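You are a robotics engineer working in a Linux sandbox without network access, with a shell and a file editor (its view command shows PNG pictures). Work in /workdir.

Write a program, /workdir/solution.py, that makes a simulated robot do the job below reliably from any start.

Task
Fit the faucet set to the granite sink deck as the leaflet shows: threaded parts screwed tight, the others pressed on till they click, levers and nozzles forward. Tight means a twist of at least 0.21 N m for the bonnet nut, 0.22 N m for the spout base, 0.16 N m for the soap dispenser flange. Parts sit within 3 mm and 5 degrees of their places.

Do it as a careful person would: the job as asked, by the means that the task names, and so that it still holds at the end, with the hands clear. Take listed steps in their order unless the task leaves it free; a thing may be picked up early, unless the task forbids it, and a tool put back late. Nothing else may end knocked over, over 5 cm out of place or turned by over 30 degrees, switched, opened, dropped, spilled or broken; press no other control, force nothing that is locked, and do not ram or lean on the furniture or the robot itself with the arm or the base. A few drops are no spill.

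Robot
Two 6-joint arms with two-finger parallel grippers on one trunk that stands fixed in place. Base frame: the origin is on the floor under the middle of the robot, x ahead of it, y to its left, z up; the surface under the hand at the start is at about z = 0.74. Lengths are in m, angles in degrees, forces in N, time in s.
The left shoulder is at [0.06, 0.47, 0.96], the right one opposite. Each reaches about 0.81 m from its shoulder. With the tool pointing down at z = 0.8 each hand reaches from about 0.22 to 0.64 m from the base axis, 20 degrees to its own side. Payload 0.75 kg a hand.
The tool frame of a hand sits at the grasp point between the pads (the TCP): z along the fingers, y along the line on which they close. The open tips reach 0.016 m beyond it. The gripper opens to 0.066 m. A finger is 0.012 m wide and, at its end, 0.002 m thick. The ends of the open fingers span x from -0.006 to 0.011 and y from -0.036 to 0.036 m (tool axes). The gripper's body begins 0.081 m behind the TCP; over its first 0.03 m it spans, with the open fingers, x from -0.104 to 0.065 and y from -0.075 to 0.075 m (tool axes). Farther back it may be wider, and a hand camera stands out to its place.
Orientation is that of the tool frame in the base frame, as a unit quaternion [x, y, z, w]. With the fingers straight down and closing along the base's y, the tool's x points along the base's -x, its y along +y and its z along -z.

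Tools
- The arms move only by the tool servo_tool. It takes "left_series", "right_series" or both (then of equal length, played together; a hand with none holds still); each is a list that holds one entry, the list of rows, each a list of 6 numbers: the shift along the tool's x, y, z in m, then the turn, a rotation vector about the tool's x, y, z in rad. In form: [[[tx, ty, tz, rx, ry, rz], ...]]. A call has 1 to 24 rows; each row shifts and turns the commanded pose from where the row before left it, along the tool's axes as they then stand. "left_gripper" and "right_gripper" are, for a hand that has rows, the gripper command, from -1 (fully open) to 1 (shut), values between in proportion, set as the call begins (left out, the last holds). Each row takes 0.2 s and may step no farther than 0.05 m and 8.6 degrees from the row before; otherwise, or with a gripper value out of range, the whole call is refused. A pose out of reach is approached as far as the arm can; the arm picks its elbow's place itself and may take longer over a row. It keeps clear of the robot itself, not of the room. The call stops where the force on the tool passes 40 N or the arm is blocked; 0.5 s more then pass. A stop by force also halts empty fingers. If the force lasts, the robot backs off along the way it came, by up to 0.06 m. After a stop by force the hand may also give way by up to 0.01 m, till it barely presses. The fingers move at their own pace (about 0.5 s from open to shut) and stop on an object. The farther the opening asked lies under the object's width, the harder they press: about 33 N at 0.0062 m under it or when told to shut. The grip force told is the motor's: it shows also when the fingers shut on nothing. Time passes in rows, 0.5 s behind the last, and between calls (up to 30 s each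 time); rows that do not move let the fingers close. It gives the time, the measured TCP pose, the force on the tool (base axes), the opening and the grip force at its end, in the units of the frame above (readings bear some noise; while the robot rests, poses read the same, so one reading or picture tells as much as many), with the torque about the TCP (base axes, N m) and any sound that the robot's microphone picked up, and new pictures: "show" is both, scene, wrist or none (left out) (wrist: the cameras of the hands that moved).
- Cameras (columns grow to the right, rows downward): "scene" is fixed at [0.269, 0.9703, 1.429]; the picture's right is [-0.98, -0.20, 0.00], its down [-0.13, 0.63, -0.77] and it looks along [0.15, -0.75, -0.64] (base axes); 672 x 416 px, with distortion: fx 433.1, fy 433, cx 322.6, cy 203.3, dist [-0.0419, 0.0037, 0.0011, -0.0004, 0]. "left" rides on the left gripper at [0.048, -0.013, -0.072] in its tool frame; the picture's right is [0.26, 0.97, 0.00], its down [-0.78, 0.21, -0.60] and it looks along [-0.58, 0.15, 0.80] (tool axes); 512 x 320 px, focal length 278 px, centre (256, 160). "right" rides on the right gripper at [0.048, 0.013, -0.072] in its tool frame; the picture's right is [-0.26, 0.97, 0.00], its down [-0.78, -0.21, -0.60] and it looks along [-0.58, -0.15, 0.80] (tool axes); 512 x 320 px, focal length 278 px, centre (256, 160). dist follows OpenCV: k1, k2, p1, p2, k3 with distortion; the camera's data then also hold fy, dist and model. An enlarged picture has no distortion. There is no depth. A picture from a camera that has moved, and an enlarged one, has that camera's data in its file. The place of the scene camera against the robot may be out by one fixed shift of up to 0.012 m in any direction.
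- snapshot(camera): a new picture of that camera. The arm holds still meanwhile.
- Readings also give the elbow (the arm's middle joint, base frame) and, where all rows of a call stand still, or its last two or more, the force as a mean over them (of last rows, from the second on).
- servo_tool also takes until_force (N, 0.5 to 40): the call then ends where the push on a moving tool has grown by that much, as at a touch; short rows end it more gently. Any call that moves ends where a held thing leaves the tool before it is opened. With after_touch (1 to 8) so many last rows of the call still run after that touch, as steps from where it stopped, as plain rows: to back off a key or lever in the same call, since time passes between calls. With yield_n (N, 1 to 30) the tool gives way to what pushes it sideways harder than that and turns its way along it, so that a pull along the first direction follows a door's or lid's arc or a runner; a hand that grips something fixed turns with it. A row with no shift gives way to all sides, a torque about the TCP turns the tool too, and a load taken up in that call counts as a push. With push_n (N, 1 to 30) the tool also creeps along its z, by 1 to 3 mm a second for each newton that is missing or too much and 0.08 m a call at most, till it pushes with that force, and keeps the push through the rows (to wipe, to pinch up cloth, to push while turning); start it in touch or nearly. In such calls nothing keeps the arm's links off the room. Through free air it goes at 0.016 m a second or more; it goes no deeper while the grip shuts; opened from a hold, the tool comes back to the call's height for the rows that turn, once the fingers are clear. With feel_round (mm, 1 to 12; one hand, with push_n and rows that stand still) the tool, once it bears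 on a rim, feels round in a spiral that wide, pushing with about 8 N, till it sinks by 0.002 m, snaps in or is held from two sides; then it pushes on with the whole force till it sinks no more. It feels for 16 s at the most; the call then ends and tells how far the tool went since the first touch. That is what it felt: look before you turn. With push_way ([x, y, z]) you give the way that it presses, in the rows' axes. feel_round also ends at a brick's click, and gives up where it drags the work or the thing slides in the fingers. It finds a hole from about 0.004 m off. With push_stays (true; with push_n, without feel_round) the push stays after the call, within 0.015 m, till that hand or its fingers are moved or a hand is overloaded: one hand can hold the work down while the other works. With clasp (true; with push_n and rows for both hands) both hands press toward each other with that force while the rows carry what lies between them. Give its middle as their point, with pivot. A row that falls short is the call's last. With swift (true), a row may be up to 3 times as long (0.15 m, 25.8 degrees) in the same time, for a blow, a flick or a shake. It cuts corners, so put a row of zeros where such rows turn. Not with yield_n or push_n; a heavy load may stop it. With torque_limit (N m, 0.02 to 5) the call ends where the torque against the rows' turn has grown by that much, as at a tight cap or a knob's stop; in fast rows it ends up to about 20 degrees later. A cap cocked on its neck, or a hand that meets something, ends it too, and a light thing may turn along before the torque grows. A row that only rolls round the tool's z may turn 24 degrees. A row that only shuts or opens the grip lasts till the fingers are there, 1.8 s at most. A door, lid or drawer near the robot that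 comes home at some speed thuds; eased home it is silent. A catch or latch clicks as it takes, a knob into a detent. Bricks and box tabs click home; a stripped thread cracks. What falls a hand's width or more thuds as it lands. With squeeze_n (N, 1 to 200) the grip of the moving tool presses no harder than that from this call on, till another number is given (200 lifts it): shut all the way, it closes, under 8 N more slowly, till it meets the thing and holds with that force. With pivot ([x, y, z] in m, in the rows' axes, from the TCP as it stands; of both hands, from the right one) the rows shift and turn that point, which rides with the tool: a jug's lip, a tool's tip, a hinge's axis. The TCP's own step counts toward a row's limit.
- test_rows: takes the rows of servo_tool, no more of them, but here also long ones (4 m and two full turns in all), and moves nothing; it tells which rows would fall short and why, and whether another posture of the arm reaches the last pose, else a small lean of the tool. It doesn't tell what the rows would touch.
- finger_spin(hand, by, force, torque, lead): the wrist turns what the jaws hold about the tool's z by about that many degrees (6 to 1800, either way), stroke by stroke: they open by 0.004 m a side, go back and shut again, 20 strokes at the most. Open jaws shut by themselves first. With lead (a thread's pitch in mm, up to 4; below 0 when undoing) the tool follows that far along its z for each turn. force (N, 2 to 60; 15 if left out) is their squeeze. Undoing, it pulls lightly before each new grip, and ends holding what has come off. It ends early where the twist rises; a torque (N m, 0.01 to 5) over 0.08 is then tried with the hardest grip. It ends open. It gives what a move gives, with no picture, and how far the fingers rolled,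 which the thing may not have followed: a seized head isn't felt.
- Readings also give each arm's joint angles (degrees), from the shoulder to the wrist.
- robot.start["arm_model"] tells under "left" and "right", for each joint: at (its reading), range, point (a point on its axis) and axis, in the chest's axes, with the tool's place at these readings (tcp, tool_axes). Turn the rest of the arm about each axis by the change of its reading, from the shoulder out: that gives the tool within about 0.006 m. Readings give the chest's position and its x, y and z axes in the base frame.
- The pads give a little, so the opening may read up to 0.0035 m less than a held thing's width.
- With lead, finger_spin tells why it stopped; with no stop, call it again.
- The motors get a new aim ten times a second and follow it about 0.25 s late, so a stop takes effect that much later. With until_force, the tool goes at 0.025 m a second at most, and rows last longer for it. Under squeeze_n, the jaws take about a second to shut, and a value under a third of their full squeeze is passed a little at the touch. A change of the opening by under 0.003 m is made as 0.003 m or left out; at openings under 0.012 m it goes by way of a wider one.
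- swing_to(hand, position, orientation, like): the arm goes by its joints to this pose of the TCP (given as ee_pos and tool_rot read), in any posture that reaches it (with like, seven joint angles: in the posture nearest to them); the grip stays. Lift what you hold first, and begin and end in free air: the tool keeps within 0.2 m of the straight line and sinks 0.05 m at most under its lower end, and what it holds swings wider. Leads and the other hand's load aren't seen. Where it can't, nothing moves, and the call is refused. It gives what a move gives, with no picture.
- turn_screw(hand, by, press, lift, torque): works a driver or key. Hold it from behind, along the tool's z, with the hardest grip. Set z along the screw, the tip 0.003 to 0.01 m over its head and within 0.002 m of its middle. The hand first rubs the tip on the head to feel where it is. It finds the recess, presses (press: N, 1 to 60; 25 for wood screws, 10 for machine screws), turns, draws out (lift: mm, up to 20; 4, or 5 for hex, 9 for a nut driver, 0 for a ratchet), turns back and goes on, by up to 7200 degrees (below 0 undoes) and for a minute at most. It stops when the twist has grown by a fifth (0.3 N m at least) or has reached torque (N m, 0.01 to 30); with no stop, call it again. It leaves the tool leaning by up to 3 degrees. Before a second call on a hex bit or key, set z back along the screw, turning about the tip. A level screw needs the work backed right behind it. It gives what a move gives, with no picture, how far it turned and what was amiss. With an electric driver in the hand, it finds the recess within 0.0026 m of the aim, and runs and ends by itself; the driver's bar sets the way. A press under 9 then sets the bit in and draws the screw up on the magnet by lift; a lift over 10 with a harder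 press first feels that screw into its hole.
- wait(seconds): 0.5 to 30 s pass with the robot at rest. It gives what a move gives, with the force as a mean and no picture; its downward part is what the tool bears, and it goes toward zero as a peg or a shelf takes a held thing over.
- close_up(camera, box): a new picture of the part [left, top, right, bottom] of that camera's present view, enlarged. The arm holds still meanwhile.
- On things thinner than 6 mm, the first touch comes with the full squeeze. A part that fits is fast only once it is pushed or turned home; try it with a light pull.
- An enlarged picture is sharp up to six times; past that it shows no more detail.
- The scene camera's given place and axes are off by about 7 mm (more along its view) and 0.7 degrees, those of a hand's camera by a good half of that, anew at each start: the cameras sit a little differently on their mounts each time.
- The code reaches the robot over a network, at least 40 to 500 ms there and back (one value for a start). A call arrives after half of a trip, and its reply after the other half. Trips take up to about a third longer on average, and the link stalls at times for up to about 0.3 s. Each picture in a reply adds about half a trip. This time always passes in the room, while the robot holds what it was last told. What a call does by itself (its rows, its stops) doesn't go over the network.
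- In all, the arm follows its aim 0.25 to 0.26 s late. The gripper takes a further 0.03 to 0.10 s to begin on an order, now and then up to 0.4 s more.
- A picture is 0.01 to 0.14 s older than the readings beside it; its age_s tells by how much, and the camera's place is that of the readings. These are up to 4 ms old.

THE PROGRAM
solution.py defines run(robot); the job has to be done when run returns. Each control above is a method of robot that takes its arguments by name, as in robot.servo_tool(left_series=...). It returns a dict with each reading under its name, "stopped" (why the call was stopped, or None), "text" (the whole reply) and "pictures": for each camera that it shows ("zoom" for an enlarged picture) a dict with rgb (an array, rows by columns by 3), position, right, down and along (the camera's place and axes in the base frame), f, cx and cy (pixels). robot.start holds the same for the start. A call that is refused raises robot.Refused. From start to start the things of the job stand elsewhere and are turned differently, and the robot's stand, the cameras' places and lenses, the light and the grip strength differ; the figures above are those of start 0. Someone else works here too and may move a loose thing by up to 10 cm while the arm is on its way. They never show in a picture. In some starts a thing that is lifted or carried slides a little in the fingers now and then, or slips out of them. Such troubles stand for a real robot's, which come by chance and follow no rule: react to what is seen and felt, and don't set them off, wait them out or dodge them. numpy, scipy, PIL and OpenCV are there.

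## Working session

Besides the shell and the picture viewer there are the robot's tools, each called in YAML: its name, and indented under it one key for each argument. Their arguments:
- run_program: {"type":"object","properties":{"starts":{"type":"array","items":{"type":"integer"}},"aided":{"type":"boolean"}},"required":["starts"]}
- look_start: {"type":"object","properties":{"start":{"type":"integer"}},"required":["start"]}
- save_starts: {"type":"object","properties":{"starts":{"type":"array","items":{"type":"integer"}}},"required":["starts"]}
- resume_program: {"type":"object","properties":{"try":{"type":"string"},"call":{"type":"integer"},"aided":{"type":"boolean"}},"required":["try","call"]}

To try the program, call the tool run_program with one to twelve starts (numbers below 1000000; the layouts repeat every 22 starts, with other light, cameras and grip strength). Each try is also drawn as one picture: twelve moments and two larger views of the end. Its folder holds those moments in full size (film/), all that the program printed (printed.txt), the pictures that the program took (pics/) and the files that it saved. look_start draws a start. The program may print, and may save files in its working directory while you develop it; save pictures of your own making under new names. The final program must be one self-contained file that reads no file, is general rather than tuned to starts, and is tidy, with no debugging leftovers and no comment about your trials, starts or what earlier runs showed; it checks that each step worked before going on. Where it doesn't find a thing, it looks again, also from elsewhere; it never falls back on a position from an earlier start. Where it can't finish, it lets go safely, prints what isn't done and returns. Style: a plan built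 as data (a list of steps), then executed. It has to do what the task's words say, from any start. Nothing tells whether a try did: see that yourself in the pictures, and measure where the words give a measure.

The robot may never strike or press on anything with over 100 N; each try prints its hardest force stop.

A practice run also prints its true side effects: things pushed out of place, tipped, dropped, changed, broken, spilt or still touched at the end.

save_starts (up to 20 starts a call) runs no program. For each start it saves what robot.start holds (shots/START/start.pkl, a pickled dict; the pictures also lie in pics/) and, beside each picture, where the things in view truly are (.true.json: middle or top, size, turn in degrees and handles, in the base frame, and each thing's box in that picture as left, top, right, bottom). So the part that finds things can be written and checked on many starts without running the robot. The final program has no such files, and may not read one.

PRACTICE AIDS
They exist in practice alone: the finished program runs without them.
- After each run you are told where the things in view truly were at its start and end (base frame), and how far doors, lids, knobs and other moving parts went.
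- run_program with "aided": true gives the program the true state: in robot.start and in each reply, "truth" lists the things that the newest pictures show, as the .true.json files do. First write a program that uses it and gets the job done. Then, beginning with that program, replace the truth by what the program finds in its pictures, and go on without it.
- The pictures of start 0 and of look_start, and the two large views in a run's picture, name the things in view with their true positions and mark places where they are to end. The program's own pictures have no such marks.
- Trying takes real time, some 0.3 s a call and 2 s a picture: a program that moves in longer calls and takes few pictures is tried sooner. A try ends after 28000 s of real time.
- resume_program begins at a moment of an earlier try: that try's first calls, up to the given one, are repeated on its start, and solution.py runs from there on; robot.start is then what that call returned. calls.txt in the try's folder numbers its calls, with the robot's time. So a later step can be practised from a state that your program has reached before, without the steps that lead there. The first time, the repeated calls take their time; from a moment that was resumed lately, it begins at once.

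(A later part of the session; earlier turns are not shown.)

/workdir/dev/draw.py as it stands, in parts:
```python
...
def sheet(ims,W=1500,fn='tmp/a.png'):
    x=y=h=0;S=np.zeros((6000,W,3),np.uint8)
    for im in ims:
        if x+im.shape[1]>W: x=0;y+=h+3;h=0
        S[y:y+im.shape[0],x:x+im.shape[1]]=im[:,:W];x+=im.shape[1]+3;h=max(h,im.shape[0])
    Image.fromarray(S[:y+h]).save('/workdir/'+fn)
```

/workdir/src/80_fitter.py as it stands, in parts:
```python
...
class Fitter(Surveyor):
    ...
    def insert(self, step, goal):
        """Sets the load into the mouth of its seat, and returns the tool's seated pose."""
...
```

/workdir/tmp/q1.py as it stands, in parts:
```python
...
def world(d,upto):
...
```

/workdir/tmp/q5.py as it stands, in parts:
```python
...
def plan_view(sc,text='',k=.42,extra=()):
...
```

```bash
cd /workdir; cat src/75_plan.py src/80_fitter.py src/90_job.py; cat dev/full.py
```

```text
# ---------------------------------------------------------------- the plan

@dataclass(frozen=True)
class Step:
    """A part and its station, and how it is fastened there.

    Three heights over the deck (mm) tell where the part first meets its seat, how far it slides in under a
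    light touch, and where it is home. It is screwed to a twist (N m), or pressed with up to a push (N), till it
    clicks if it has a catch. A part that the fingers can't follow all the way is released over its seat (mm).
    """
    part: str
    station: str
    entry: float
    slides: float
    seat: float
    twist: float = 0.0
    push: float = 33.0
    clicks: bool = False
    release: float = 0.0


PLAN = [
    Step("gasket", "spout stud", 25, 12, 0, push=8, release=5),
    Step("blue cartridge", "cold valve", 22, 18.5, 1),
    Step("red cartridge", "hot valve", 22, 18.5, 1),
    Step("spout base", "spout stud", 25, 8, 3, twist=0.22),
    Step("nut", "cold valve", 25, 21, 13, twist=0.21),
    Step("nut", "hot valve", 25, 21, 13, twist=0.21),
    Step("escutcheon", "cold valve", 29, 0, 0, push=12),
    Step("escutcheon", "hot valve", 29, 0, 0, push=12),
    Step("cold lever", "cold valve", 57, 43, 37, clicks=True),
    Step("hot lever", "hot valve", 57, 43, 37, clicks=True),
    Step("blue button", "cold valve", 69, 65.5, 62, clicks=True),
    Step("red button", "hot valve", 69, 65.5, 62, clicks=True),
    Step("cap", "air gap body", 34, 28, 22, clicks=True),
    Step("cover", "air gap body", 38, 8, 0, clicks=True),
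    Step("flange", "soap stud", 15, 8, 0, twist=0.16),
    Step("holder", "sprayer hole", 0, -8, -14, clicks=True),
    Step("pump", "soap stud", 4, -28, -28, push=10),
    Step("pump head", "soap stud", 50, 45, 39, clicks=True),
    Step("sprayer", "sprayer hole", 26, -4, -4, push=10),
    Step("spout", "spout stud", 43, 19, 14, clicks=True),
]
# ---------------------------------------------------------------- fitting parts to the deck

TWIST_FRICTION = 0.1


class Fitter(Surveyor):
    """Sets parts into their seats, fastens them and checks them."""

    def follow_deck(self, views, point, others=()):
        """Corrects the place of the deck and of all on it by views of a point's surroundings; returns the correction."""
        error, score = locate(self.scene.assembly(), np.eye(4), views, (2, 2, 1.2, 0.15, 0.15, 0.4), shift(*point), others)
        if 0 < score < FOUND:
            raise Lost("the deck is not where it was")
        moved = shift(*apply(error, point[None])[0]) @ turn(2, heading(error)) @ shift(*-point)
        for thing in self.scene.on_deck():
            thing.pose = moved @ thing.pose
        return moved

    def headroom(self, step):
        """Height over its seat from which a part is clear of all that stands at its station."""
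        home = self.home(step)
        return max(apply(thing.pose, thing.shape.surface)[:, 2].max() for thing in self.scene.things
                   if not thing.loose and np.linalg.norm((thing.pose - home)[:2, 3]) < 0.01) - home[2, 3]

    def line_up(self, step, goal):
        """Brings the load near its seat, and returns the goal as seen from there."""
        arm, mouth = self.arm, shift(z=self.headroom(step)) @ goal
        rim = apply(mouth, lathe((14, -8), (14, 0), (7, 0), sides=12)[0].reshape(-1, 3))
        self.travel(self.lookout(mouth @ inverse(self.hold), rim, rises=(20, 35, 50, 65), margin=1), show="wrist")
        view = arm.view()
        self.measure_hold()
        return self.follow_deck([view, view.enlarged(rim)], mouth[:3, 3], [(self.load.shape, view.tool @ self.hold)]) @ goal

    def enter(self, step, seat):
        """Feels for the mouth of the seat with light touches, and returns the tool's seated pose as felt, or None."""
        arm, top, entry = self.arm, self.headroom(step), (step.entry - step.seat) * MM
        inside = ((step.entry + step.slides) / 2 - step.seat) * MM
        stops = np.r_[top + 0.018, np.linspace(top + 0.01, entry + 0.004, 2 + int((top - entry) / 0.008))]
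        spots = np.stack(np.meshgrid(*[np.linspace(-5, 5, 21) * MM] * 2), -1)
        chance, spot = np.exp(-0.5 * (spots ** 2).sum(-1) / (1.3 * MM) ** 2), np.zeros(2)
        for _ in range(5):
            aim = shift(*spot) @ seat
            for height in stops:
                arm.glide(shift(z=height) @ aim, step=0.006)
                if (arm.pose - arm.target)[2, 3] > 6 * MM:
                    break
                arm.learn_trim((0.7, 0.7, 0.5))
            tried = (arm.pose - seat)[:2, 3]
            if self.press(aim, 8, inside - 1.2 * MM) < inside:
                return shift(*(arm.pose - seat)[:2, 3]) @ seat
            chance *= 1 - 0.85 * np.exp(-(((spots - tried) ** 2).sum(-1) / (1.3 * MM) ** 2) ** 2)
            spot = spots.reshape(-1, 2)[ndimage.gaussian_filter(chance, 2).argmax()]
            arm.push = 0
            arm.glide(shift(z=top + 0.024) @ aim)
        return None

    def press(self, seat, force, depth=-1):
        """Pushes straight down until the tool is below the depth or sinks no more; returns its height over the seat.

        What the tool stays behind its command is asked of the joints as a force, so that the push does not slant.
        """
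        arm = self.arm
        now, trim, clicks = arm.pose[2, 3] - seat[2, 3], arm.trim, arm.clicks
        height = min(arm.target[2, 3] - seat[2, 3] - arm.push * arm.give, now)
        for _ in range(40):
            before, limit = now, now - 0.003 - force * arm.give
            height = max(height - 0.004 - min(arm.push, 4) * arm.give, limit)
            level = max(height, now - 0.003)
            arm.learn_trim((0.55, 0.55, 0))
            arm.push = (level - height) / arm.give + 0.1
            arm.glide(shift(z=level) @ seat, step=0.003)
            now = arm.pose[2, 3] - seat[2, 3]
            if arm.cut_short or arm.clicks > clicks or now < depth or height == limit and before - now < 0.4 * MM:
                break
        arm.trim = trim
        self.feel_load()
        return now

    def ease(self):
        """Takes the push off."""
        arm = self.arm
        arm.push = 0
        arm.glide(shift(z=(arm.pose - arm.target)[2, 3] - MM) @ arm.target)

    def stroke(self, pose):
        """The least and the greatest angle by which the hand can go round a part at this pose."""
        arm, hand, relief = self.arm, self.scene.hand, self.scene.relief(self.load)
        angles = np.arange(-130, 131, 5) * DEG
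        tools = pose @ turn(2, angles) @ inverse(self.hold)
        q = arm.solve(tools, arm.goal)
        free = arm.comfortable(q) & np.isfinite(relief.crowding(apply(tools, hand.points(self.grip.gap)), hand.margins))
        smooth = np.abs(np.diff(q, axis=0)).max(1) < 16 * DEG
        low = high = len(angles) // 2
        while high - low < 24:
            ways = [(abs(q[new, 5]), new) for new, link in ((low - 1, low - 1), (high + 1, high))
                    if 0 <= new < len(angles) and free[new] and smooth[link]]
            if not ways:
                break
            low, high = min(low, min(ways)[1]), max(high, min(ways)[1])
        return angles[low], angles[high]

    def screw(self, step, seat):
        """Turns the load home stroke by stroke, then tightens it in small steps; returns the twist reached."""
        arm = self.arm
        self.press(seat, 3)
        self.ease()
        pose = shift(z=2 * MM) @ seat @ self.hold
        low, high = self.stroke(pose)
        period = 2 * math.pi / self.grip.sides if self.grip.sides else 5 * DEG

        def go_round(start, end, height=0.0, pace=7.5 * DEG, **options):
            angles = np.linspace(start, end, int(abs(end - start) / pace) + 2)[1:]
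            arm.play(arm.through(shift(z=height) @ pose @ turn(2, angles) @ inverse(self.hold)), **options)

        def regrip(start, end):
            arm.fingers(self.grip.gap)
            if not arm.aim_known:
                arm.swing(arm.solve(pose @ turn(2, start) @ inverse(self.hold), arm.goal))
            go_round(start, end)
            arm.learn_trim((0.5, 0.5, 0.5))
            arm.fingers(0)
            return end

        angle, turned, twists = 0.0, 0.0, None
        while turned < 5.5 * 2 * math.pi:
            if angle < low + DEG or not arm.aim_known:
                angle = regrip(angle, angle + (high - angle + DEG) // period * period)
            elif twists is None:
                go_round(angle, low, -1.5 * MM, 6 * DEG, rest=0, torque_limit=0.15)
                reached = heading(inverse(pose) @ arm.pose @ self.hold) if arm.cut_short else low
                angle, turned, twists = reached, turned + max(angle - reached, 5 * DEG), [] if arm.cut_short else None
            else:
                go_round(angle, angle - 3 * DEG, -MM, rest=1)
                angle, twists = angle - 3 * DEG, twists + [arm.torque[2] - TWIST_FRICTION]
                if twists[-1] > 1.7 * step.twist or len(twists) > 12 and max(twists) > 1.15 * step.twist:
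                    return max(twists)
                if len(twists) > 12:
                    twists = None
        raise Failed("the thread does not take")

    def insert(self, step, goal):
        """Sets the load into the mouth of its seat, and returns the tool's seated pose."""
        for _ in range(3):
            goal = self.line_up(step, goal)
            seat = self.enter(step, goal @ inverse(self.hold))
            if seat is not None:
                return seat
        raise Failed(f"the {step.part} does not go in")

    def fasten(self, step, seat):
        """Screws or presses the load home and lets go of it; returns whether it was felt or heard to get fast."""
        if step.twist:
            fast = self.screw(step, seat) > step.twist
        else:
            clicks = self.arm.clicks
            self.press(seat, step.push, (step.release + 2 if step.release else -12) * MM)
            self.ease()
            fast = self.arm.clicks > clicks or not step.clicks
        self.let_go()
        return fast

    def fasten_again(self, step, thing):
        """Presses on the top of a part that is not home yet, or else takes hold of it anew."""
        if family(step.part) not in TOPS:
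            move = self.router.regrasp(thing, bool(step.twist))
            self.aim_at(thing, move)
            self.grab(thing, move)
            return self.fasten(step, shift(z=(self.home(step) - thing.pose)[2, 3]) @ self.arm.target)
        move = self.router.push_on(thing)
        self.aim_at(thing, move)
        arm, tool = self.arm, thing.pose @ move.grasp
        arm.set_gap(move.grip.gap)
        self.travel(shift(z=0.03) @ tool)
        arm.approach(shift(z=2 * MM) @ tool, -UP)
        self.press(shift(z=(self.home(step) - thing.pose)[2, 3]) @ tool, step.push, -6 * MM)
        self.ease()
        arm.glide(shift(z=0.03) @ tool)
        return True

    def straighten(self, step, thing):
        """Turns a part in its seat towards the front."""
        move = self.router.next_turn(thing, self.home(step))
        if self.aim_at(thing, move):
            self.grab(thing, move)
            arm, start, angle = self.arm, self.arm.target, heading(inverse(thing.pose) @ move.pose)
            angles = np.linspace(0, angle, int(abs(angle) / (4 * DEG)) + 3)[1:]
            arm.play(arm.through(thing.pose @ turn(2, angles) @ inverse(thing.pose) @ start))
            self.let_go()

    def check(self, step, thing):
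        """Looks at a part on its station, and returns its height over its seat and its turn from forward."""
        view = self.look_at(thing, self.arm.target)
        self.follow_deck([view], thing.pose[:3, 3], [(thing.shape, thing.pose)])
        home = self.home(step)
        expected = home @ turn(2, heading(inverse(home) @ thing.pose))
        views, others = [view, view.enlarged(apply(expected, corners(thing.shape)))], self.scene.around(thing.middle, thing)
        thing.pose, score = locate(thing.shape, expected, views, (0.4, 0.4, 3, 0.7, 0.7, 4), expected, others)
        if score < FOUND:
            raise Lost(f"the {step.part} is not on its station")
        return (thing.pose - home)[2, 3], heading(inverse(home) @ thing.pose) if family(step.part) in KEYED else 0.0
# ---------------------------------------------------------------- the job

ATTEMPTS = 6
HEIGHT_TOLERANCE = 3 * MM
TURN_TOLERANCE = 3 * DEG


class Job(Fitter):
    """Works through a plan, and starts a step over when it goes wrong."""

    def __init__(self, robot, plan):
        super().__init__(robot)
        self.troubles = (Failed, robot.Refused)
        self.to_do = list(plan)

    def fetch(self, step, thing):
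        """Gets a part into a hand that can fit it, and returns the part's goal."""
        for _ in range(8):
            move = self.router.next_move(thing, shift(z=step.release * MM) @ self.home(step), bool(step.twist))
            if self.aim_at(thing, move):
                self.grab(thing, move)
                self.lift()
                if move.final:
                    return shift(z=-step.release * MM) @ move.pose
                self.set_down(move.pose)
        raise Failed(f"the {step.part} can't be brought to its station")

    def finish(self, step, thing, fast):
        """Checks a part on its station, and presses or turns it until it sits right."""
        presses = 0
        for _ in range(14):
            height, turned = self.check(step, thing)
            if abs(turned) > TURN_TOLERANCE:
                self.straighten(step, thing)
            elif fast and height < HEIGHT_TOLERANCE + presses * MM:
                return
            elif presses < 3:
                fast, presses = self.fasten_again(step, thing), presses + 1
            else:
                break
        raise Failed(f"the {step.part} does not sit right")

    def fit(self, step):
        home = self.home(step)
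        things = [thing for thing in self.scene.things if thing.kind == step.part and thing.loose]
        if not things:
            raise Lost(f"the {step.part} can't be found")
        thing, fast = min(things, key=lambda thing: np.linalg.norm((thing.pose - home)[:3, 3])), False
        if np.linalg.norm((thing.pose - home)[:2, 3]) > 4 * MM or thing.pose[2, 2] < math.cos(5 * DEG):
            fast = self.fasten(step, self.insert(step, self.fetch(step, thing)))
        self.finish(step, thing, fast)
        home = self.home(step)
        thing.pose, thing.loose = home @ turn(2, heading(inverse(home) @ thing.pose)), False

    def free_hand(self):
        """Takes the hand away from the work, and leaves on the table what it holds."""
        arm = self.arm
        arm.push = 0
        if self.load:
            self.set_down(self.router.aside(arm, self.load, self.hold))
        else:
            arm.fingers(max(arm.gap, (1 - arm.grip) / 2 * GRIP_OPEN))
            arm.glide(self.standoff(arm.target), step=0.008)

    def carry_out(self):
        """Fits the parts one by one; those that it could not fit stay in to_do."""
        failures, surveyed = 0, False
        while self.to_do and failures < ATTEMPTS:
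            step = self.to_do[0]
            try:
                if failures:
                    self.free_hand()
                if not surveyed:
                    self.survey(self.to_do)
                surveyed = True
                self.fit(step)
                print(f"{step.part} fitted at the {step.station}")
                self.to_do, failures = self.to_do[1:], 0
            except self.troubles as trouble:
                print(f"{step.part}: {trouble}")
                failures, surveyed = failures + 1, False

    def withdraw(self):
        """Lets go of everything and parks the arm."""
        for action in [self.free_hand] * bool(self.to_do) + [self.park]:
            try:
                action()
            except self.troubles as trouble:
                print(trouble)


def run(robot):
    job = Job(robot, PLAN)
    job.carry_out()
    job.withdraw()
    print("Not done: " + ", ".join(step.part for step in job.to_do) if job.to_do else "All parts are fitted.")
"""whole job with logging"""
from harness import *
import traceback,resource
def note(*a):
    say(*a);print(*a,file=H.steps,flush=True)
def now(): return f'#{H.base+H.robot.n}'
class J(Job):
    def find_all(s,views,steps,points=None):
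        t=time.process_time();H.quiet=True;r=super().find_all(views,steps,points);H.quiet=False
        note('FIND',now(),len(views),'missing',r,round(time.process_time()-t),'s');s.V=views
        if points is not None: pickle.dump(([a.errors for a in s.arms],points,s.arm.reply.get('truth')),open('cal.pkl','wb'))
        return r
    def survey(s,steps):
        old=[(t.kind,t.middle) for t in s.scene.things];super().survey(steps)
        if not old: save_scene(s)
        for th in s.scene.things:
            d=[np.linalg.norm(m-th.middle) for k,m in old if k==th.kind]
            if old and (not d or min(d)>.004):
                note('  MOVED',th.kind,fmt(th.middle,n=0),'by',round(min(d or [9])*1e3),'lean',round(angle_between(th.pose[:3,2],UP)/DEG))
                o=s.scene.around(th.middle,th);b=best_views(s.V,apply(th.pose,th.shape.points),o,1)
                if b: tile(overlay(th.shape,th.pose,b[0],size=160,others=o,text=f'{now()} found {th.kind}'))
    def fit(s,step):
        i=PLAN.index(step);snap(s,f'{i}_{H.base+H.robot.n}');note(f'STEP {i} {step.part} {now()} t{s.arm.reply["time_s"]:.0f}')
        try: super().fit(step)
        except Exception as e:
            note('  TROUBLE',now(),repr(e),'<',' '.join(f.name for f in traceback.extract_tb(e.__traceback__)[1:]))
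            try: scene_zoom(s.arm.pose[:3,3],.12,'trouble');wide(s.arm.view(),'trouble')
            except Exception as e2: say('nopic',e2)
            raise
    def free_hand(s):
        try: super().free_hand()
        except Exception as e: note('  FREE TROUBLE',now(),repr(e),'<',' '.join(f.name for f in traceback.extract_tb(e.__traceback__)[1:]));raise
    def grab(s,thing,move):
        T=thing.pose@move.grasp
        note(f'  grab {now()} {move.arm.name[0]} cost {move.cost:.0f} grip {move.grip.low}/{move.grip.depth} tilt {math.degrees(math.acos(-T[2,2])):.0f} at {fmt(thing.middle,n=0)}'+('' if move.final else f' > {fmt(move.pose[:2,3],n=0)}'))
        super().grab(thing,move)
    def enter(s,step,seat):
        n=H.robot.n;r=super().enter(step,seat);note(f'  enter {now()} calls {H.robot.n-n}','MISS' if r is None else fmt((r-seat)[:2,3]));return r
    def screw(s,step,seat):
        n=H.robot.n;r=super().screw(step,seat);note(f'  screw {now()} calls {H.robot.n-n} twist {r:.2f}');return r
    def fasten(s,step,seat):
        r=super().fasten(step,seat)
        if not r: note('  NOT FAST',now())
        return r
    def fasten_again(s,step,thing):
        c=sum(a.clicks for a in s.arms);r=super().fasten_again(step,thing);note('  again',now(),r,'clicks',sum(a.clicks for a in s.arms)-c);return r
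    def check(s,step,thing):
        r=super().check(step,thing);P=thing.middle
        T=sorted([t for t in s.arm.reply.get('truth') or [] if family(step.part).split()[-1] in t['name'] and 'deck' not in t['name']],key=lambda t:np.linalg.norm(P-t['centre']))[:1]
        note(f'  check {now()} h {r[0]*1e3:.1f} turn {r[1]/DEG:.1f}',*[f"| true foot {t['foot_top_z'][0]*1e3-808-step.seat:.0f} tilt {t['tilt']}" for t in T]);return r
def begin(robot):
    H.steps=open('steps.txt','w');return start(robot)
def whole(w):
    names(w)
    try: w.carry_out();w.withdraw();note('LEFT',[s.part for s in w.to_do],now(),'t',round(w.arm.reply['time_s']),'cpu',round(time.process_time()),'real',round(time.time()-H.t0),'MB',resource.getrusage(0).ru_maxrss>>10)
    except Exception: note('CRASH',traceback.format_exc())
    finally: flush()
def which(robot):
    for n in range(22):
        try:
            if np.allclose(pickle.load(open(f'/workdir/shots/{n}/start.pkl','rb'))['left_ee_pos'],robot.start['left_ee_pos'],atol=2e-4): return n
        except FileNotFoundError: pass
def quick(robot,cls,plan=PLAN):
    """a job that starts from the stored survey of this start"""
    n=which(robot);d=sorted(glob.glob(f'/workdir/runs/03[12]_start{n}'))[-1];w=cls(begin(robot),plan);w.number=n;names(w)
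    for a,e in zip(w.arms,pickle.load(open(d+'/cal.pkl','rb'))[0]):
        w.scene.table=TABLE+HEADROOM-.02;w.arm=a;w.park()
    for a,e in zip(w.arms,pickle.load(open(d+'/cal.pkl','rb'))[0]):
        a.errors=e;a.sample.locate();a.swing(a.q)
    w.scene.table,T=pickle.load(open(d+'/things.pkl','rb'))
    for k,p,l in T: w.scene.add(k,p,l)
    w.scene.area=np.vstack([apply(t.pose,t.shape.sparse)[:,:2] for t in w.scene.things if t.kind!='sprayer'])
    return w
```

```bash
cd /workdir; cat dev/harness.py dev/sim.py dev/simall.sh dev/o.sh dev/ed.py dev/track.py dev/lib.py; cat tmp/q1.py tmp/q4.py tmp/q5.py; nproc; free -g
```

```text
"""dev wrappers: log of calls, overlays of fits, state snapshots"""
import lib
from lib import *
from draw import overlay,sheet
import os
class H:
    out=None;tiles=[];robot=None;t0=time.time();nsheet=0
def say(*a):
    print(*a,file=H.out,flush=True)
def fmt(x,k=1000,n=1): return '['+' '.join(f'{v*k:.{n}f}' for v in np.ravel(x))+']'
def start(robot):
    H.out=open('out.txt','w');H.robot=Log(robot);H.tiles=[];H.nsheet=0;return H.robot
def flush():
    if H.tiles:
        x=y=h=0;W=1500;S=np.zeros((4000,W,3),np.uint8)
        for im in H.tiles:
            if x+im.shape[1]>W: x=0;y+=h+3;h=0
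            S[y:y+im.shape[0],x:x+im.shape[1]]=im[:,:W];x+=im.shape[1]+3;h=max(h,im.shape[0])
        Image.fromarray(S[:y+h]).save(f'sheet{H.nsheet:02d}.jpg',quality=88);H.nsheet+=1;H.tiles=[]
def tile(im,text=None):
    im=np.ascontiguousarray(im).copy()
    if text: cv2.putText(im,text,(3,12),0,.42,(255,255,0),1)
    H.tiles.append(im)
    if sum(t.shape[0]*t.shape[1] for t in H.tiles)>1500*900: flush()
NAMES={}
_locate=lib.locate
def locate_(shape,pose,views,spread,frame=None,others=(),**k):
    p,s=_locate(shape,pose,views,spread,frame,others,**k)
    if H.out and not getattr(H,'quiet',False):
        n=NAMES.get(id(shape),'deck+');c=shape.middle if frame is None or n!='deck+' else frame[:3,3];m=apply(p,c[None])[0]-apply(pose,c[None])[0]
        say(f'   fit {n} {spread[0]} score {s:.2f} moved {fmt(m)} turned {fmt(Rotation.from_matrix(p[:3,:3]@pose[:3,:3].T).as_rotvec(),1/DEG)} -> {fmt(p[:3,3])}')
        if spread[0]==3.5 and spread[1]<1 and s<getattr(H,'last',0)+.06: return p,s
        H.last=s
        try: tile(overlay(shape,p,views[-1],size=240,others=others,text=f'{H.base+H.robot.n} {n} {s:.2f}'))
        except Exception as e: say('overlay',e)
    return p,s
lib.locate=locate_;locate=locate_
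_call=Arm.call
def call_(self,rows,**o):
    goal=self.target;r=_call(self,rows,**o);e=to_step(inverse(goal)@self.pose)
    extra=[l for l in r['text'].split('\n') if not l.startswith(('left_','right_','time_s','chest','left joints allow','right joints allow','stops so far'))]
    say(f'{H.base+H.robot.n} t{r["time_s"]:.0f} {self.name[0]} n{len(rows)} {({k:(np.round(v,2).tolist() if k in("push_way","pivot") else v) for k,v in o.items() if k!="show"} or "")} at {fmt(self.pose[:3,3])} err {fmt(self.pose[:3,3]-goal[:3,3])} {fmt(goal[:3,:3]@e[3:],1/DEG)} F{fmt(self.force,1,0)} T{fmt(self.torque,1,2)} gap {self.gap*1e3:.1f}'+(f' push {self.push:.0f}' if self.push else ''),' | '.join(x for x in extra if x.strip())[:300])
    return r
Arm.call=call_
def names(w):
    for k,s in w.scene.shapes.items(): NAMES[id(s)]=k
def scene_zoom(P,size=.08,text=''):
    c=H.robot.start['pictures']['scene'];d=np.array(P)-c['position'];z=d@c['along'];u=c['cx']+c['f']*(d@c['right'])/z;v=c['cy']+c['f']*(d@c['down'])/z;h=max(size*c['f']/z/2,30)
    r=H.robot.close_up(camera='scene',box=[int(u-1.6*h),int(v-h),int(u+1.6*h),int(v+h)]);im=r['pictures']['zoom']['rgb']
    tile(cv2.resize(im,None,fx=240/im.shape[0],fy=240/im.shape[0],interpolation=cv2.INTER_AREA),f'{H.robot.n} {text}')
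def wide(v,text=''):
    tile(cv2.resize(v.rgb[::-1,::-1],(384,240),interpolation=cv2.INTER_AREA),f'{H.robot.n} {text}')
def resumed(robot,number):
    """fills in what robot.start lacks after a resume"""
    first=pickle.load(open(f'/workdir/shots/{number}/start.pkl','rb'))
    H.first=first;robot.start={**first,**robot.start,'pictures':first['pictures']}
def snap(w,tag):
    th=w.scene.things
    S=dict(call=H.base+H.robot.n,things=[(t.kind,t.pose,t.loose) for t in th],arm=w.arm and w.arm.name,load=w.load and th.index(w.load),hold=w.hold,grip=w.grip and w.grip.__dict__,
           scene={k:v for k,v in w.scene.__dict__.items() if k not in('shapes','hand','things')},arms=[{k:getattr(a,k) for k in('errors','goal','way','trim','push','aim','aim_known','grip')} for a in w.arms])
    pickle.dump(S,open(f'snap_{tag}.pkl','wb'));say('SNAP',tag,S['call'])
H.base=0
def restore(robot,cls,fn):
    S=pickle.load(open('/workdir/runs/'+fn,'rb'));w=cls(robot);names(w);w.scene.__dict__.update(S['scene']);H.base=S['call']
    for k,p,l in S['things']: w.scene.add(k,p,l)
    for a,d in zip(w.arms,S['arms']):
        a.__dict__.update(d);a.sample=Arm(Fake(H.first),a.name).sample;a.sample.arm=a
        if a.name==S['arm']: w.arm=a
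    if S['load'] is not None: w.load=w.scene.things[S['load']];w.hold=S['hold'];w.grip=Grip(**{k:v for k,v in S['grip'].items() if k!='place'})
    return w
def side_look(w,P,size=.04,dist=.16,tilts=(62,55,48),text='',yaws=(0,-15,15,-30,30,-45,45,-60,60),px=400):
    a=w.arm;P=np.array(P);rel=w.scene.relief(w.load)
    for tilt in tilts:
      for yaw in yaws:
        for dd in(dist,dist*1.3,dist*1.7):
          R=hand_down(yaw*DEG,tilt*DEG);d=R[:3,:3]@unit(np.array([-.25,.1*a.side,.95]))
          T=shift(*(P-d*dd-R[:3,:3]@[.048,-.013*a.side,-.072]))@R;q=a.solve(T)
          if a.comfortable(q) and w.clear(q[None],rel):
            try: w.travel(T,show='wrist')
            except Failed: continue
            v=a.view().enlarged(P+size/2*np.vstack([np.eye(3),-np.eye(3)]));H.robot.note('tag',('side',text,P))
            tile(cv2.resize(v.rgb[::-1,::-1],None,fx=px/v.rgb.shape[0],fy=px/v.rgb.shape[0]),f'{H.robot.n} {text}');return v
    say('no side look',text)

def truth(w,name):
    return [(t['centre'],t['foot_top_z'],t['yaw'],t['tilt']) for t in w.arm.reply.get('truth',[]) if name in t['name']]
def save_scene(w,V=None):
    pickle.dump((w.scene.table,[(t.kind,t.pose,t.loose) for t in w.scene.things]),open('things.pkl','wb'))
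    pickle.dump([a.errors for a in w.arms],open('errors.pkl','wb'))
"""offline kinematic robot for checking routes: python3 dev/sim.py START..."""
import sys;sys.path.insert(0,'/workdir/dev')
import lib
from lib import *
def fmt(x,k=1000,n=0): return '['+' '.join(f'{v*k:.{n}f}' for v in np.ravel(x))+']'
class Rb:
    class Refused(Exception): pass
    def __init__(s,start): s.start=start
N=dict(calls=0,rows=0,pics=0)
def play(self,path,rest=2,show='none',**o):
    if len(path): self.goal=path[-1]
    assert not np.isnan(path).any()
    self.read=self.goal;N['calls']+=1;N['rows']+=len(path)+rest;N['pics']+=show!='none';self.cut_short=False;self.aim_known=True
    bad=~((np.array(path)>self.limits[:,0]-5*DEG)&(np.array(path)<self.limits[:,1]+5*DEG)).all()
    if bad: print('   LIMITS',np.degrees(path[-1]))
Arm.play=play
Arm.swing=lambda s,q:play(s,[q])
Arm.view=lambda s:None
def fingers(s,gap,**o):
    s.set_gap(gap);s.gap=gap if gap>0.001 and gap!=.05 else W.pending
Arm.fingers=fingers
_sg=Arm.set_gap
def sg(s,g):
    _sg(s,g)
    if not W.load and g>0 and g!=.05: s.gap=g
Arm.set_gap=sg
class Sim(Job):
    def survey(s,steps):
        if s.failed: raise SystemExit
        s.failed=True
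    def sight(s,t,v): pass
    def measure_hold(s): pass
    def grab(s,thing,move):
        s.pending=move.grip.width*MM;s.log.append(f'{move.arm.name[0]}{move.cost:.0f}'+('' if move.final else '>'));s.tilts=(thing.pose@move.grasp)[2,2];super().grab(thing,move)
    def line_up(self,step,goal):
        arm, mouth = self.arm, shift(z=self.headroom(step)) @ goal
        rim = apply(mouth, lathe((14, -8), (14, 0), (7, 0), sides=12)[0].reshape(-1, 3))
        t=self.lookout(mouth @ inverse(self.hold), rim, rises=(20, 35, 50, 65), margin=1);self.travel(t)
        v=arm.sample.with_gap(arm.gap);vis=v.within(v.tool@inverse(t)).shows(rim,[(self.load.shape,t@self.hold)]).mean()
        if vis<.5: self.log.append(f'(vis{vis:.1f})')
        # straight glide to the mouth must be free
        rel=self.scene.relief(self.load,.33);top=shift(z=.018)@mouth@inverse(self.hold)
        if not self.clear(np.linspace(arm.goal,arm.solve(top,arm.goal),8),rel,1): self.log.append('(GLIDE)')
        for h in np.linspace(self.headroom(step)+.018,step.release*MM,12):
            T=shift(z=h)@goal@inverse(self.hold);arm.glide(T)
            if not arm.comfortable(arm.goal): self.log.append('(UNCOMF)');break
        return goal
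    def enter(s,step,seat): return seat
    def fasten(s,step,seat):
        s.arm.glide(shift(z=step.release*MM)@seat)
        if step.twist:
            lo,hi=s.stroke(shift(z=2*MM)@seat@s.hold);s.log.append(f'(str{(hi-lo)/DEG:.0f})')
        th=s.load;s.let_go();th.pose=shift(z=-step.release*MM)@th.pose
        if family(step.part) in TOPS:
            try: m=s.router.push_on(th);s.log.append(f'(top{math.degrees(math.acos(-m.grasp[2,2])):.0f})')
            except Failed: s.log.append('(NOTOP)')
        return True
    def check(s,step,thing):
        s.look_at(thing,s.arm.target)
        return 0,heading(inverse(s.home(step))@thing.pose) if family(step.part) in KEYED else 0
    def fit(s,step):
        s.log=[];t=time.time()
        try: super().fit(step)
        finally: print(f'{step.part}: {" ".join(s.log)} {time.time()-t:.0f}s',end='; ',flush=True)
lib.print=lambda *a:None if 'fitted' in a[0] else print('\n  !!',*a)
if __name__=='__main__':
  for d in sys.argv[1:]:
    n=int(d.split('start')[-1])%22;f=glob.glob(f'/workdir/runs/{d}/things.pkl')[0]
    class W: load=None
    W=Sim(Rb(pickle.load(open(f'/workdir/shots/{n if n<20 else 0}/start.pkl','rb'))),PLAN);W.failed=False
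    table,T=pickle.load(open(f,'rb'));W.scene.table=table
    for k,p,l in T: W.scene.add(k,p,l)
    W.scene.area=np.vstack([apply(t.pose,t.shape.sparse)[:,:2] for t in W.scene.things if t.kind!='sprayer'])
    for W.arm in W.arms: W.park()
    print('\n==',d);t=time.time()
    try: W.carry_out()
    except SystemExit: pass
    print('\n',N,round(time.time()-t));N.update(calls=0,rows=0,pics=0)
#!/bin/bash
cd /workdir; a=("$@"); n=${#a[@]}; h=$(( (n+1)/2 ))
OMP_NUM_THREADS=1 timeout 560 python3 dev/sim.py "${a[@]:0:h}" > tmp/simA.txt 2>&1 &
OMP_NUM_THREADS=1 timeout 560 python3 dev/sim.py "${a[@]:h}" > tmp/simB.txt 2>&1; wait; cat tmp/simA.txt tmp/simB.txt | grep -v '^$' | sed -E 's/ [0-4]s;/;/g'
#!/bin/bash
# usage: o.sh run [from] [to] : compact log
f=/workdir/runs/$1/out.txt; [ -f $f ] || f=$(ls -d /workdir/runs/$1*|head -1)/out.txt
awk -v a=${2:-0} -v b=${3:-99999} '{if($2 ~ /^t[0-9]+$/) n=$1} n>=a && n<=b' $f | if [ -n "$FULL" ]; then cat; else sed -E 's/ T\[[^]]*\]//; s/(err \[[^]]*\]) \[[^]]*\]/\1/'; fi | sed -E 's/ +at / /; s/ t[0-9]+ / /; s/ +$//' | cut -c1-${W:-170}
def sub(f,a,b,n=1):
    s=open('/workdir/'+f).read();assert s.count(a)>=1,(f,a[:60]);assert n is None or s.count(a)==n,(f,a[:60],s.count(a));open('/workdir/'+f,'w').write(s.replace(a,b))
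def between(f,a,b,new):
    s=open('/workdir/'+f).read();i=s.index(a);j=s.index(b,i+1) if b else len(s);open('/workdir/'+f,'w').write(s[:i]+new+s[j:])
"""python3 dev/track.py RUN NAME... : when the truth of things changed"""
import sys,pickle
def track(d,names):
    last={};i=-1
    with open(f'/workdir/runs/{d}/log.pkl','rb') as f:
        while True:
            try: n,k,r=pickle.load(f)
            except EOFError: return
            if n=='note': continue
            i+=1
            for t in r.get('truth') or []:
                if any(x in t['name'] for x in names):
                    v=[round(x*1e3) for x in t['centre']]+[t['yaw'],t['tilt']];o=last.get(t['name'])
                    if not o or max(abs(a-b) for a,b in zip(v,o[0]))>1.5: print(f"{o[1] if o else ''}-{i}",t['name'],v);last[t['name']]=[v,i]
                    else: o[1]=i
track(sys.argv[1],sys.argv[2:])
"""loads src/*.py into one namespace, plus dev helpers"""
import glob,pickle,sys,time,json
for _f in sorted(glob.glob('/workdir/src/*.py')): exec(compile(open(_f).read(),_f,'exec'))
np.set_printoptions(suppress=True, precision=4, linewidth=200)
from PIL import Image
sys.path.insert(0,'/workdir/dev')
from base import Log,load
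class Fake:
    def __init__(s,start): s.start=start
def replay(d):
    """arms and views of a logged run"""
    L=load(d);first=L[0][2]
    if 'arm_model' not in first or 'left' not in first['pictures']:
        f=pickle.load(open('/workdir/shots/%s/start.pkl'%d.rstrip('/').split('start')[-1],'rb'));first={**f,**first,'pictures':f['pictures']}
    rb=Fake(first);arms=[Arm(rb,'left'),Arm(rb,'right')];A={a.name:a for a in arms};V=[];tag=None;cam=None
    for i,(n,k,r) in enumerate(L):
        if n=='note':
            if k=='tag': tag=r
            continue
        if 'left_ee_pos' in r:
            for a in arms: a.note(r)
        for c,p in r['pictures'].items():
            h=k.get('camera') if c=='zoom' else c
            if h in A:
                v=View(A[h],p);v.zoom=c=='zoom';v.tag=tag;v.truth=r.get('truth');v.i=i;V.append(v)
    return arms,V,L
import sys;sys.path.insert(0,'dev')
import sim
from sim import *
def world(d,upto):
    n=int(d.split('start')[-1])%22
    class W: load=None
    sim.W=W
    W=Sim(Rb(pickle.load(open(f'/workdir/shots/{n if n<20 else 0}/start.pkl','rb'))),PLAN);W.failed=False;sim.W=W
    table,T=pickle.load(open(f'runs/{d}/things.pkl','rb'));W.scene.table=table
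    for k,p,l in T: W.scene.add(k,p,l)
    W.scene.area=np.vstack([apply(t.pose,t.shape.sparse)[:,:2] for t in W.scene.things if t.kind!='sprayer'])
    for W.arm in W.arms: W.park()
    for s in PLAN[:upto]:
        t=part(W,s);t.pose=W.home(s);t.loose=False
    return W
def part(W,s): return min([t for t in W.scene.things if t.loose and t.kind==s.part],key=lambda t:np.linalg.norm((t.pose-W.home(s))[:3,3]))
if __name__=='__main__':
  for d,i in (('031_start0',11),('031_start2',12),('031_start9',10),('031_start11',10),('031_start13',4)):
    W=world(d,i);s=PLAN[i];t=part(W,s);g=W.router.grasps(t);rel=W.scene.relief(t)
    print(d,s.part,fmt(t.pose[:3,3]),fmt(W.home(s)[:3,3]),'take',[round(g.rate(a,t.pose,rel).min(),1) for a in W.arms],'fit',[round(g.rate(a,W.home(s),rel,any_spin=True).min(),1) for a in W.arms],'spots',fmt(W.router.spots(rel,.02)))
    for a in W.arms: print(fmt(np.minimum(g.rate(a,t.pose,rel).min((0,1)),99),1),'\n',fmt(np.minimum(g.rate(a,W.home(s),rel,any_spin=True).min((0,1)),99),1))
from q1 import *
import os
D=sorted([d.split('/')[-2] for d in glob.glob('runs/03[12]_*/things.pkl')],key=lambda d:int(d.split('start')[1]))
if __name__=='__main__':
  for d in D:
    W=world(d,0);sc=W.scene;deck=sc.first('deck').pose;row=[]
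    for t in sc.things:
        if t.kind in GRIPS or family(t.kind) in GRIPS:
            g=W.router.grasps(t);c=[min(g.rate(a,t.pose,sc.relief(t,k)).min() for a in W.arms) for k in (1,)]
            if c[0]>5:
                c+=[min(g.rate(a,t.pose,sc.relief(t,k)).min() for a in W.arms) for k in (.33,0)]
                row.append(f'{t.kind} {fmt(t.middle[:2])} rel{fmt((t.middle-deck[:3,3])[:2])} reach {min(np.linalg.norm((t.middle-a.shoulder)[:2]) for a in W.arms)*1e3:.0f} {fmt(c,1)}')
    print(d[4:],len(sc.things),fmt(deck[:2,3]),'leaf',fmt(sc.first('leaflet').pose[0,3]-deck[0,3]),'; '.join(row),flush=True)
from q4 import *
def plan_view(sc,text='',k=.42,extra=()):
    im=np.full((int(680*k),int(1320*k),3),40,np.uint8);px=lambda P:np.c_[(0.72-P[:,1])*1e3*k,(0.9-P[:,0])*1e3*k]
    for t in sorted(sc.things,key=lambda t:t.middle[2]):
        P=apply(t.pose,t.shape.surface);P=P[np.argsort(P[:,2])];P=P[P[:,0]<.9];p=px(P).astype(int);ok=(p>=0).all(1)&(p<im.shape[1::-1]).all(1)
        col=cv2.applyColorMap(np.clip((P[:,2]-sc.table)*1e3*2.5+40,0,255).astype(np.uint8)[:,None],cv2.COLORMAP_TURBO)[:,0,::-1]
        im[p[ok,1],p[ok,0]]=col[ok]
        if t.kind=='deck':
            f=P[:,2]<sc.table+.01;im[p[f,1],p[f,0]]=255
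    for t in sc.things:
        if t.loose and family(t.kind) in GRIPS and family(t.kind) not in SLOTS: cv2.putText(im,t.kind.split()[-1][:4],tuple((px(t.middle[None])[0]+[-10,-9]).astype(int).tolist()),0,.3,(255,255,255),1)
    for s in(1,-1): cv2.circle(im,tuple(px(np.array([[.06,.47*s]]))[0].astype(int).tolist()),int(650*k),(110,110,110),1)
    for P in extra:
        p=px(P).astype(int);ok=(p>=0).all(1)&(p<im.shape[1::-1]).all(1);im[p[ok,1],p[ok,0]]=(255,0,255)
    cv2.putText(im,text,(3,12),0,.45,(255,255,0),1);return im
if __name__=='__main__':
    from draw import sheet
    sheet([plan_view(world(d,0).scene,d,.37) for d in D if int(d.split('start')[1]) in (2,4,5,6,8,12,13,18,9)],W=1480)
2
               total        used        free      shared  buff/cache   available
Mem:               3           0           3           0           0           3
Swap:              0           0           0
```

View /workdir/start0/pics/000_scene.png

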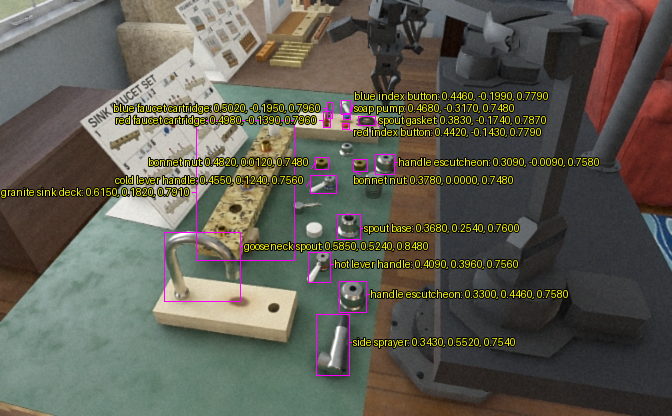

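```bash
cd /workdir; cat dev/draw.py | head -20; OMP_NUM_THREADS=1 PYTHONPATH= python3 -c "
import sys;sys.path.insert(0,'tmp')
from q5 import *
from draw import sheet
sheet([plan_view(world(d,0).scene,d,.37) for d in D if int(d.split('start')[1]) in (2,4,5,6,8,12,13,18,9)],W=1480)
"; ls -t tmp/*.png tmp/*.jpg | head -2
```

```text
from lib import *
def overlay(shape,pose,v,size=300,others=(),extra=(),text=None,pad=1.15,upright=True):
    P=apply(pose,shape.points[shape.outline(apply(inverse(pose),v.eye[None])[0])]);p=v.project(P)[0]
    p=np.clip(p,0,v.size);c=(p.min(0)+p.max(0))/2;h=max((p.max(0)-p.min(0)).max()/2*pad,8);s=size/2/h*(-1 if upright else 1)
    M=np.array([[s,0,size/2-c[0]*s],[0,s,size/2-c[1]*s]]);im=cv2.warpAffine(v.rgb,M,(size,size),flags=cv2.INTER_CUBIC)
    for (sh,po),col in zip([(shape,pose)]+list(extra),[(255,0,255),(0,255,255),(255,255,0),(255,128,0)]*9):
        P=apply(po,sh.points[sh.outline(apply(inverse(po),v.eye[None])[0])]);P=P[v.shows(P,others)]
        for x in (v.project(P)[0]*s+M[:,2])[::2]: cv2.circle(im,tuple(np.rint(x*16).astype(int).tolist()),7,col,-1,cv2.LINE_AA,4)
    if text: cv2.putText(im,text,(3,12),0,.42,(255,255,0),1)
    return im
def sheet(ims,W=1500,fn='tmp/a.png'):
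    x=y=h=0;S=np.zeros((6000,W,3),np.uint8)
    for im in ims:
        if x+im.shape[1]>W: x=0;y+=h+3;h=0
        S[y:y+im.shape[0],x:x+im.shape[1]]=im[:,:W];x+=im.shape[1]+3;h=max(h,im.shape[0])
    Image.fromarray(S[:y+h]).save('/workdir/'+fn)
tmp/a.png
tmp/031_start5.pngTraceback (most recent call last):
  File "<string>", line 3, in <module>
    from q5 import *
  File "/workdir/tmp/q5.py", line 1, in <module>
    from q4 import *
  File "/workdir/tmp/q4.py", line 1, in <module>
    from q1 import *
  File "/workdir/tmp/q1.py", line 2, in <module>
    import sim
  File "/workdir/dev/sim.py", line 3, in <module>
    import lib
  File "/workdir/dev/lib.py", line 3, in <module>
    for _f in sorted(glob.glob('/workdir/src/*.py')): exec(compile(open(_f).read(),_f,'exec'))
                                                      ~~~~^^^^^^^^^^^^^^^^^^^^^^^^^^^^^^^^^^^^
  File "/workdir/src/00_head.py", line 14, in <module>
    import cv2
ModuleNotFoundError: No module named 'cv2'
ls: cannot access 'tmp/*.jpg': No such file or directory
```

```bash
cd /workdir; OMP_NUM_THREADS=1 python3 tmp/q5.py; OMP_NUM_THREADS=1 python3 tmp/q4.py
```

```text
start0 30 [611 186] leaf [126] 
start1 30 [620 112] leaf [116] pump [733 -295] rel[113 -407] reach 695 [inf 7 4]; spout [668 431] rel[48 318] reach 609 [5 5 5]
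start2 30 [558 10] leaf [177] cap [677 181] rel[120 172] reach 681 [inf inf inf]
start3 30 [542 179] leaf [145] 
start4 30 [553 166] leaf [163] cap [648 132] rel[95 -34] reach 678 [inf inf inf]
start5 30 [505 9] leaf [166] cap [606 86] rel[101 77] reach 667 [inf inf inf]; pump head [630 5] rel[125 -3] reach 735 [inf inf inf]
start6 30 [507 16] leaf [192] nut [610 -14] rel[103 -31] reach 715 [inf inf inf]
start7 30 [593 -66] leaf [126] 
start8 30 [553 51] leaf [190] pump head [663 95] rel[110 44] reach 710 [inf inf inf]; sprayer [666 381] rel[112 330] reach 612 [inf inf inf]
start9 30 [607 65] leaf [107] sprayer [440 283] rel[-167 218] reach 423 [inf inf 2]
start10 30 [588 98] leaf [136] pump [701 -185] rel[113 -282] reach 701 [inf 3 3]
start11 30 [499 210] leaf [152] 
start12 30 [558 -87] leaf [149] nut [660 -70] rel[102 17] reach 721 [inf inf inf]; pump [661 -290] rel[103 -203] reach 628 [inf 2 2]; sprayer [585 226] rel[27 313] reach 579 [inf inf 1]
start13 30 [619 90] leaf [162] cap [716 218] rel[97 128] reach 703 [inf inf inf]; holder [756 -211] rel[137 -300] reach 743 [inf inf inf]
start14 30 [530 43] leaf [158] 
start15 30 [554 62] leaf [134] pump [733 -298] rel[179 -360] reach 695 [inf 4 4]
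start16 30 [489 18] leaf [186] 
start17 30 [508 68] leaf [168] 
start18 30 [558 9] leaf [182] cap [664 154] rel[107 145] reach 682 [inf inf inf]; nut [669 -125] rel[111 -134] reach 700 [inf inf inf]; sprayer [446 401] rel[-112 392] reach 393 [inf inf inf]; spout base [449 359] rel[-109 350] reach 405 [inf inf inf]
start19 30 [585 -45] leaf [100] 
```

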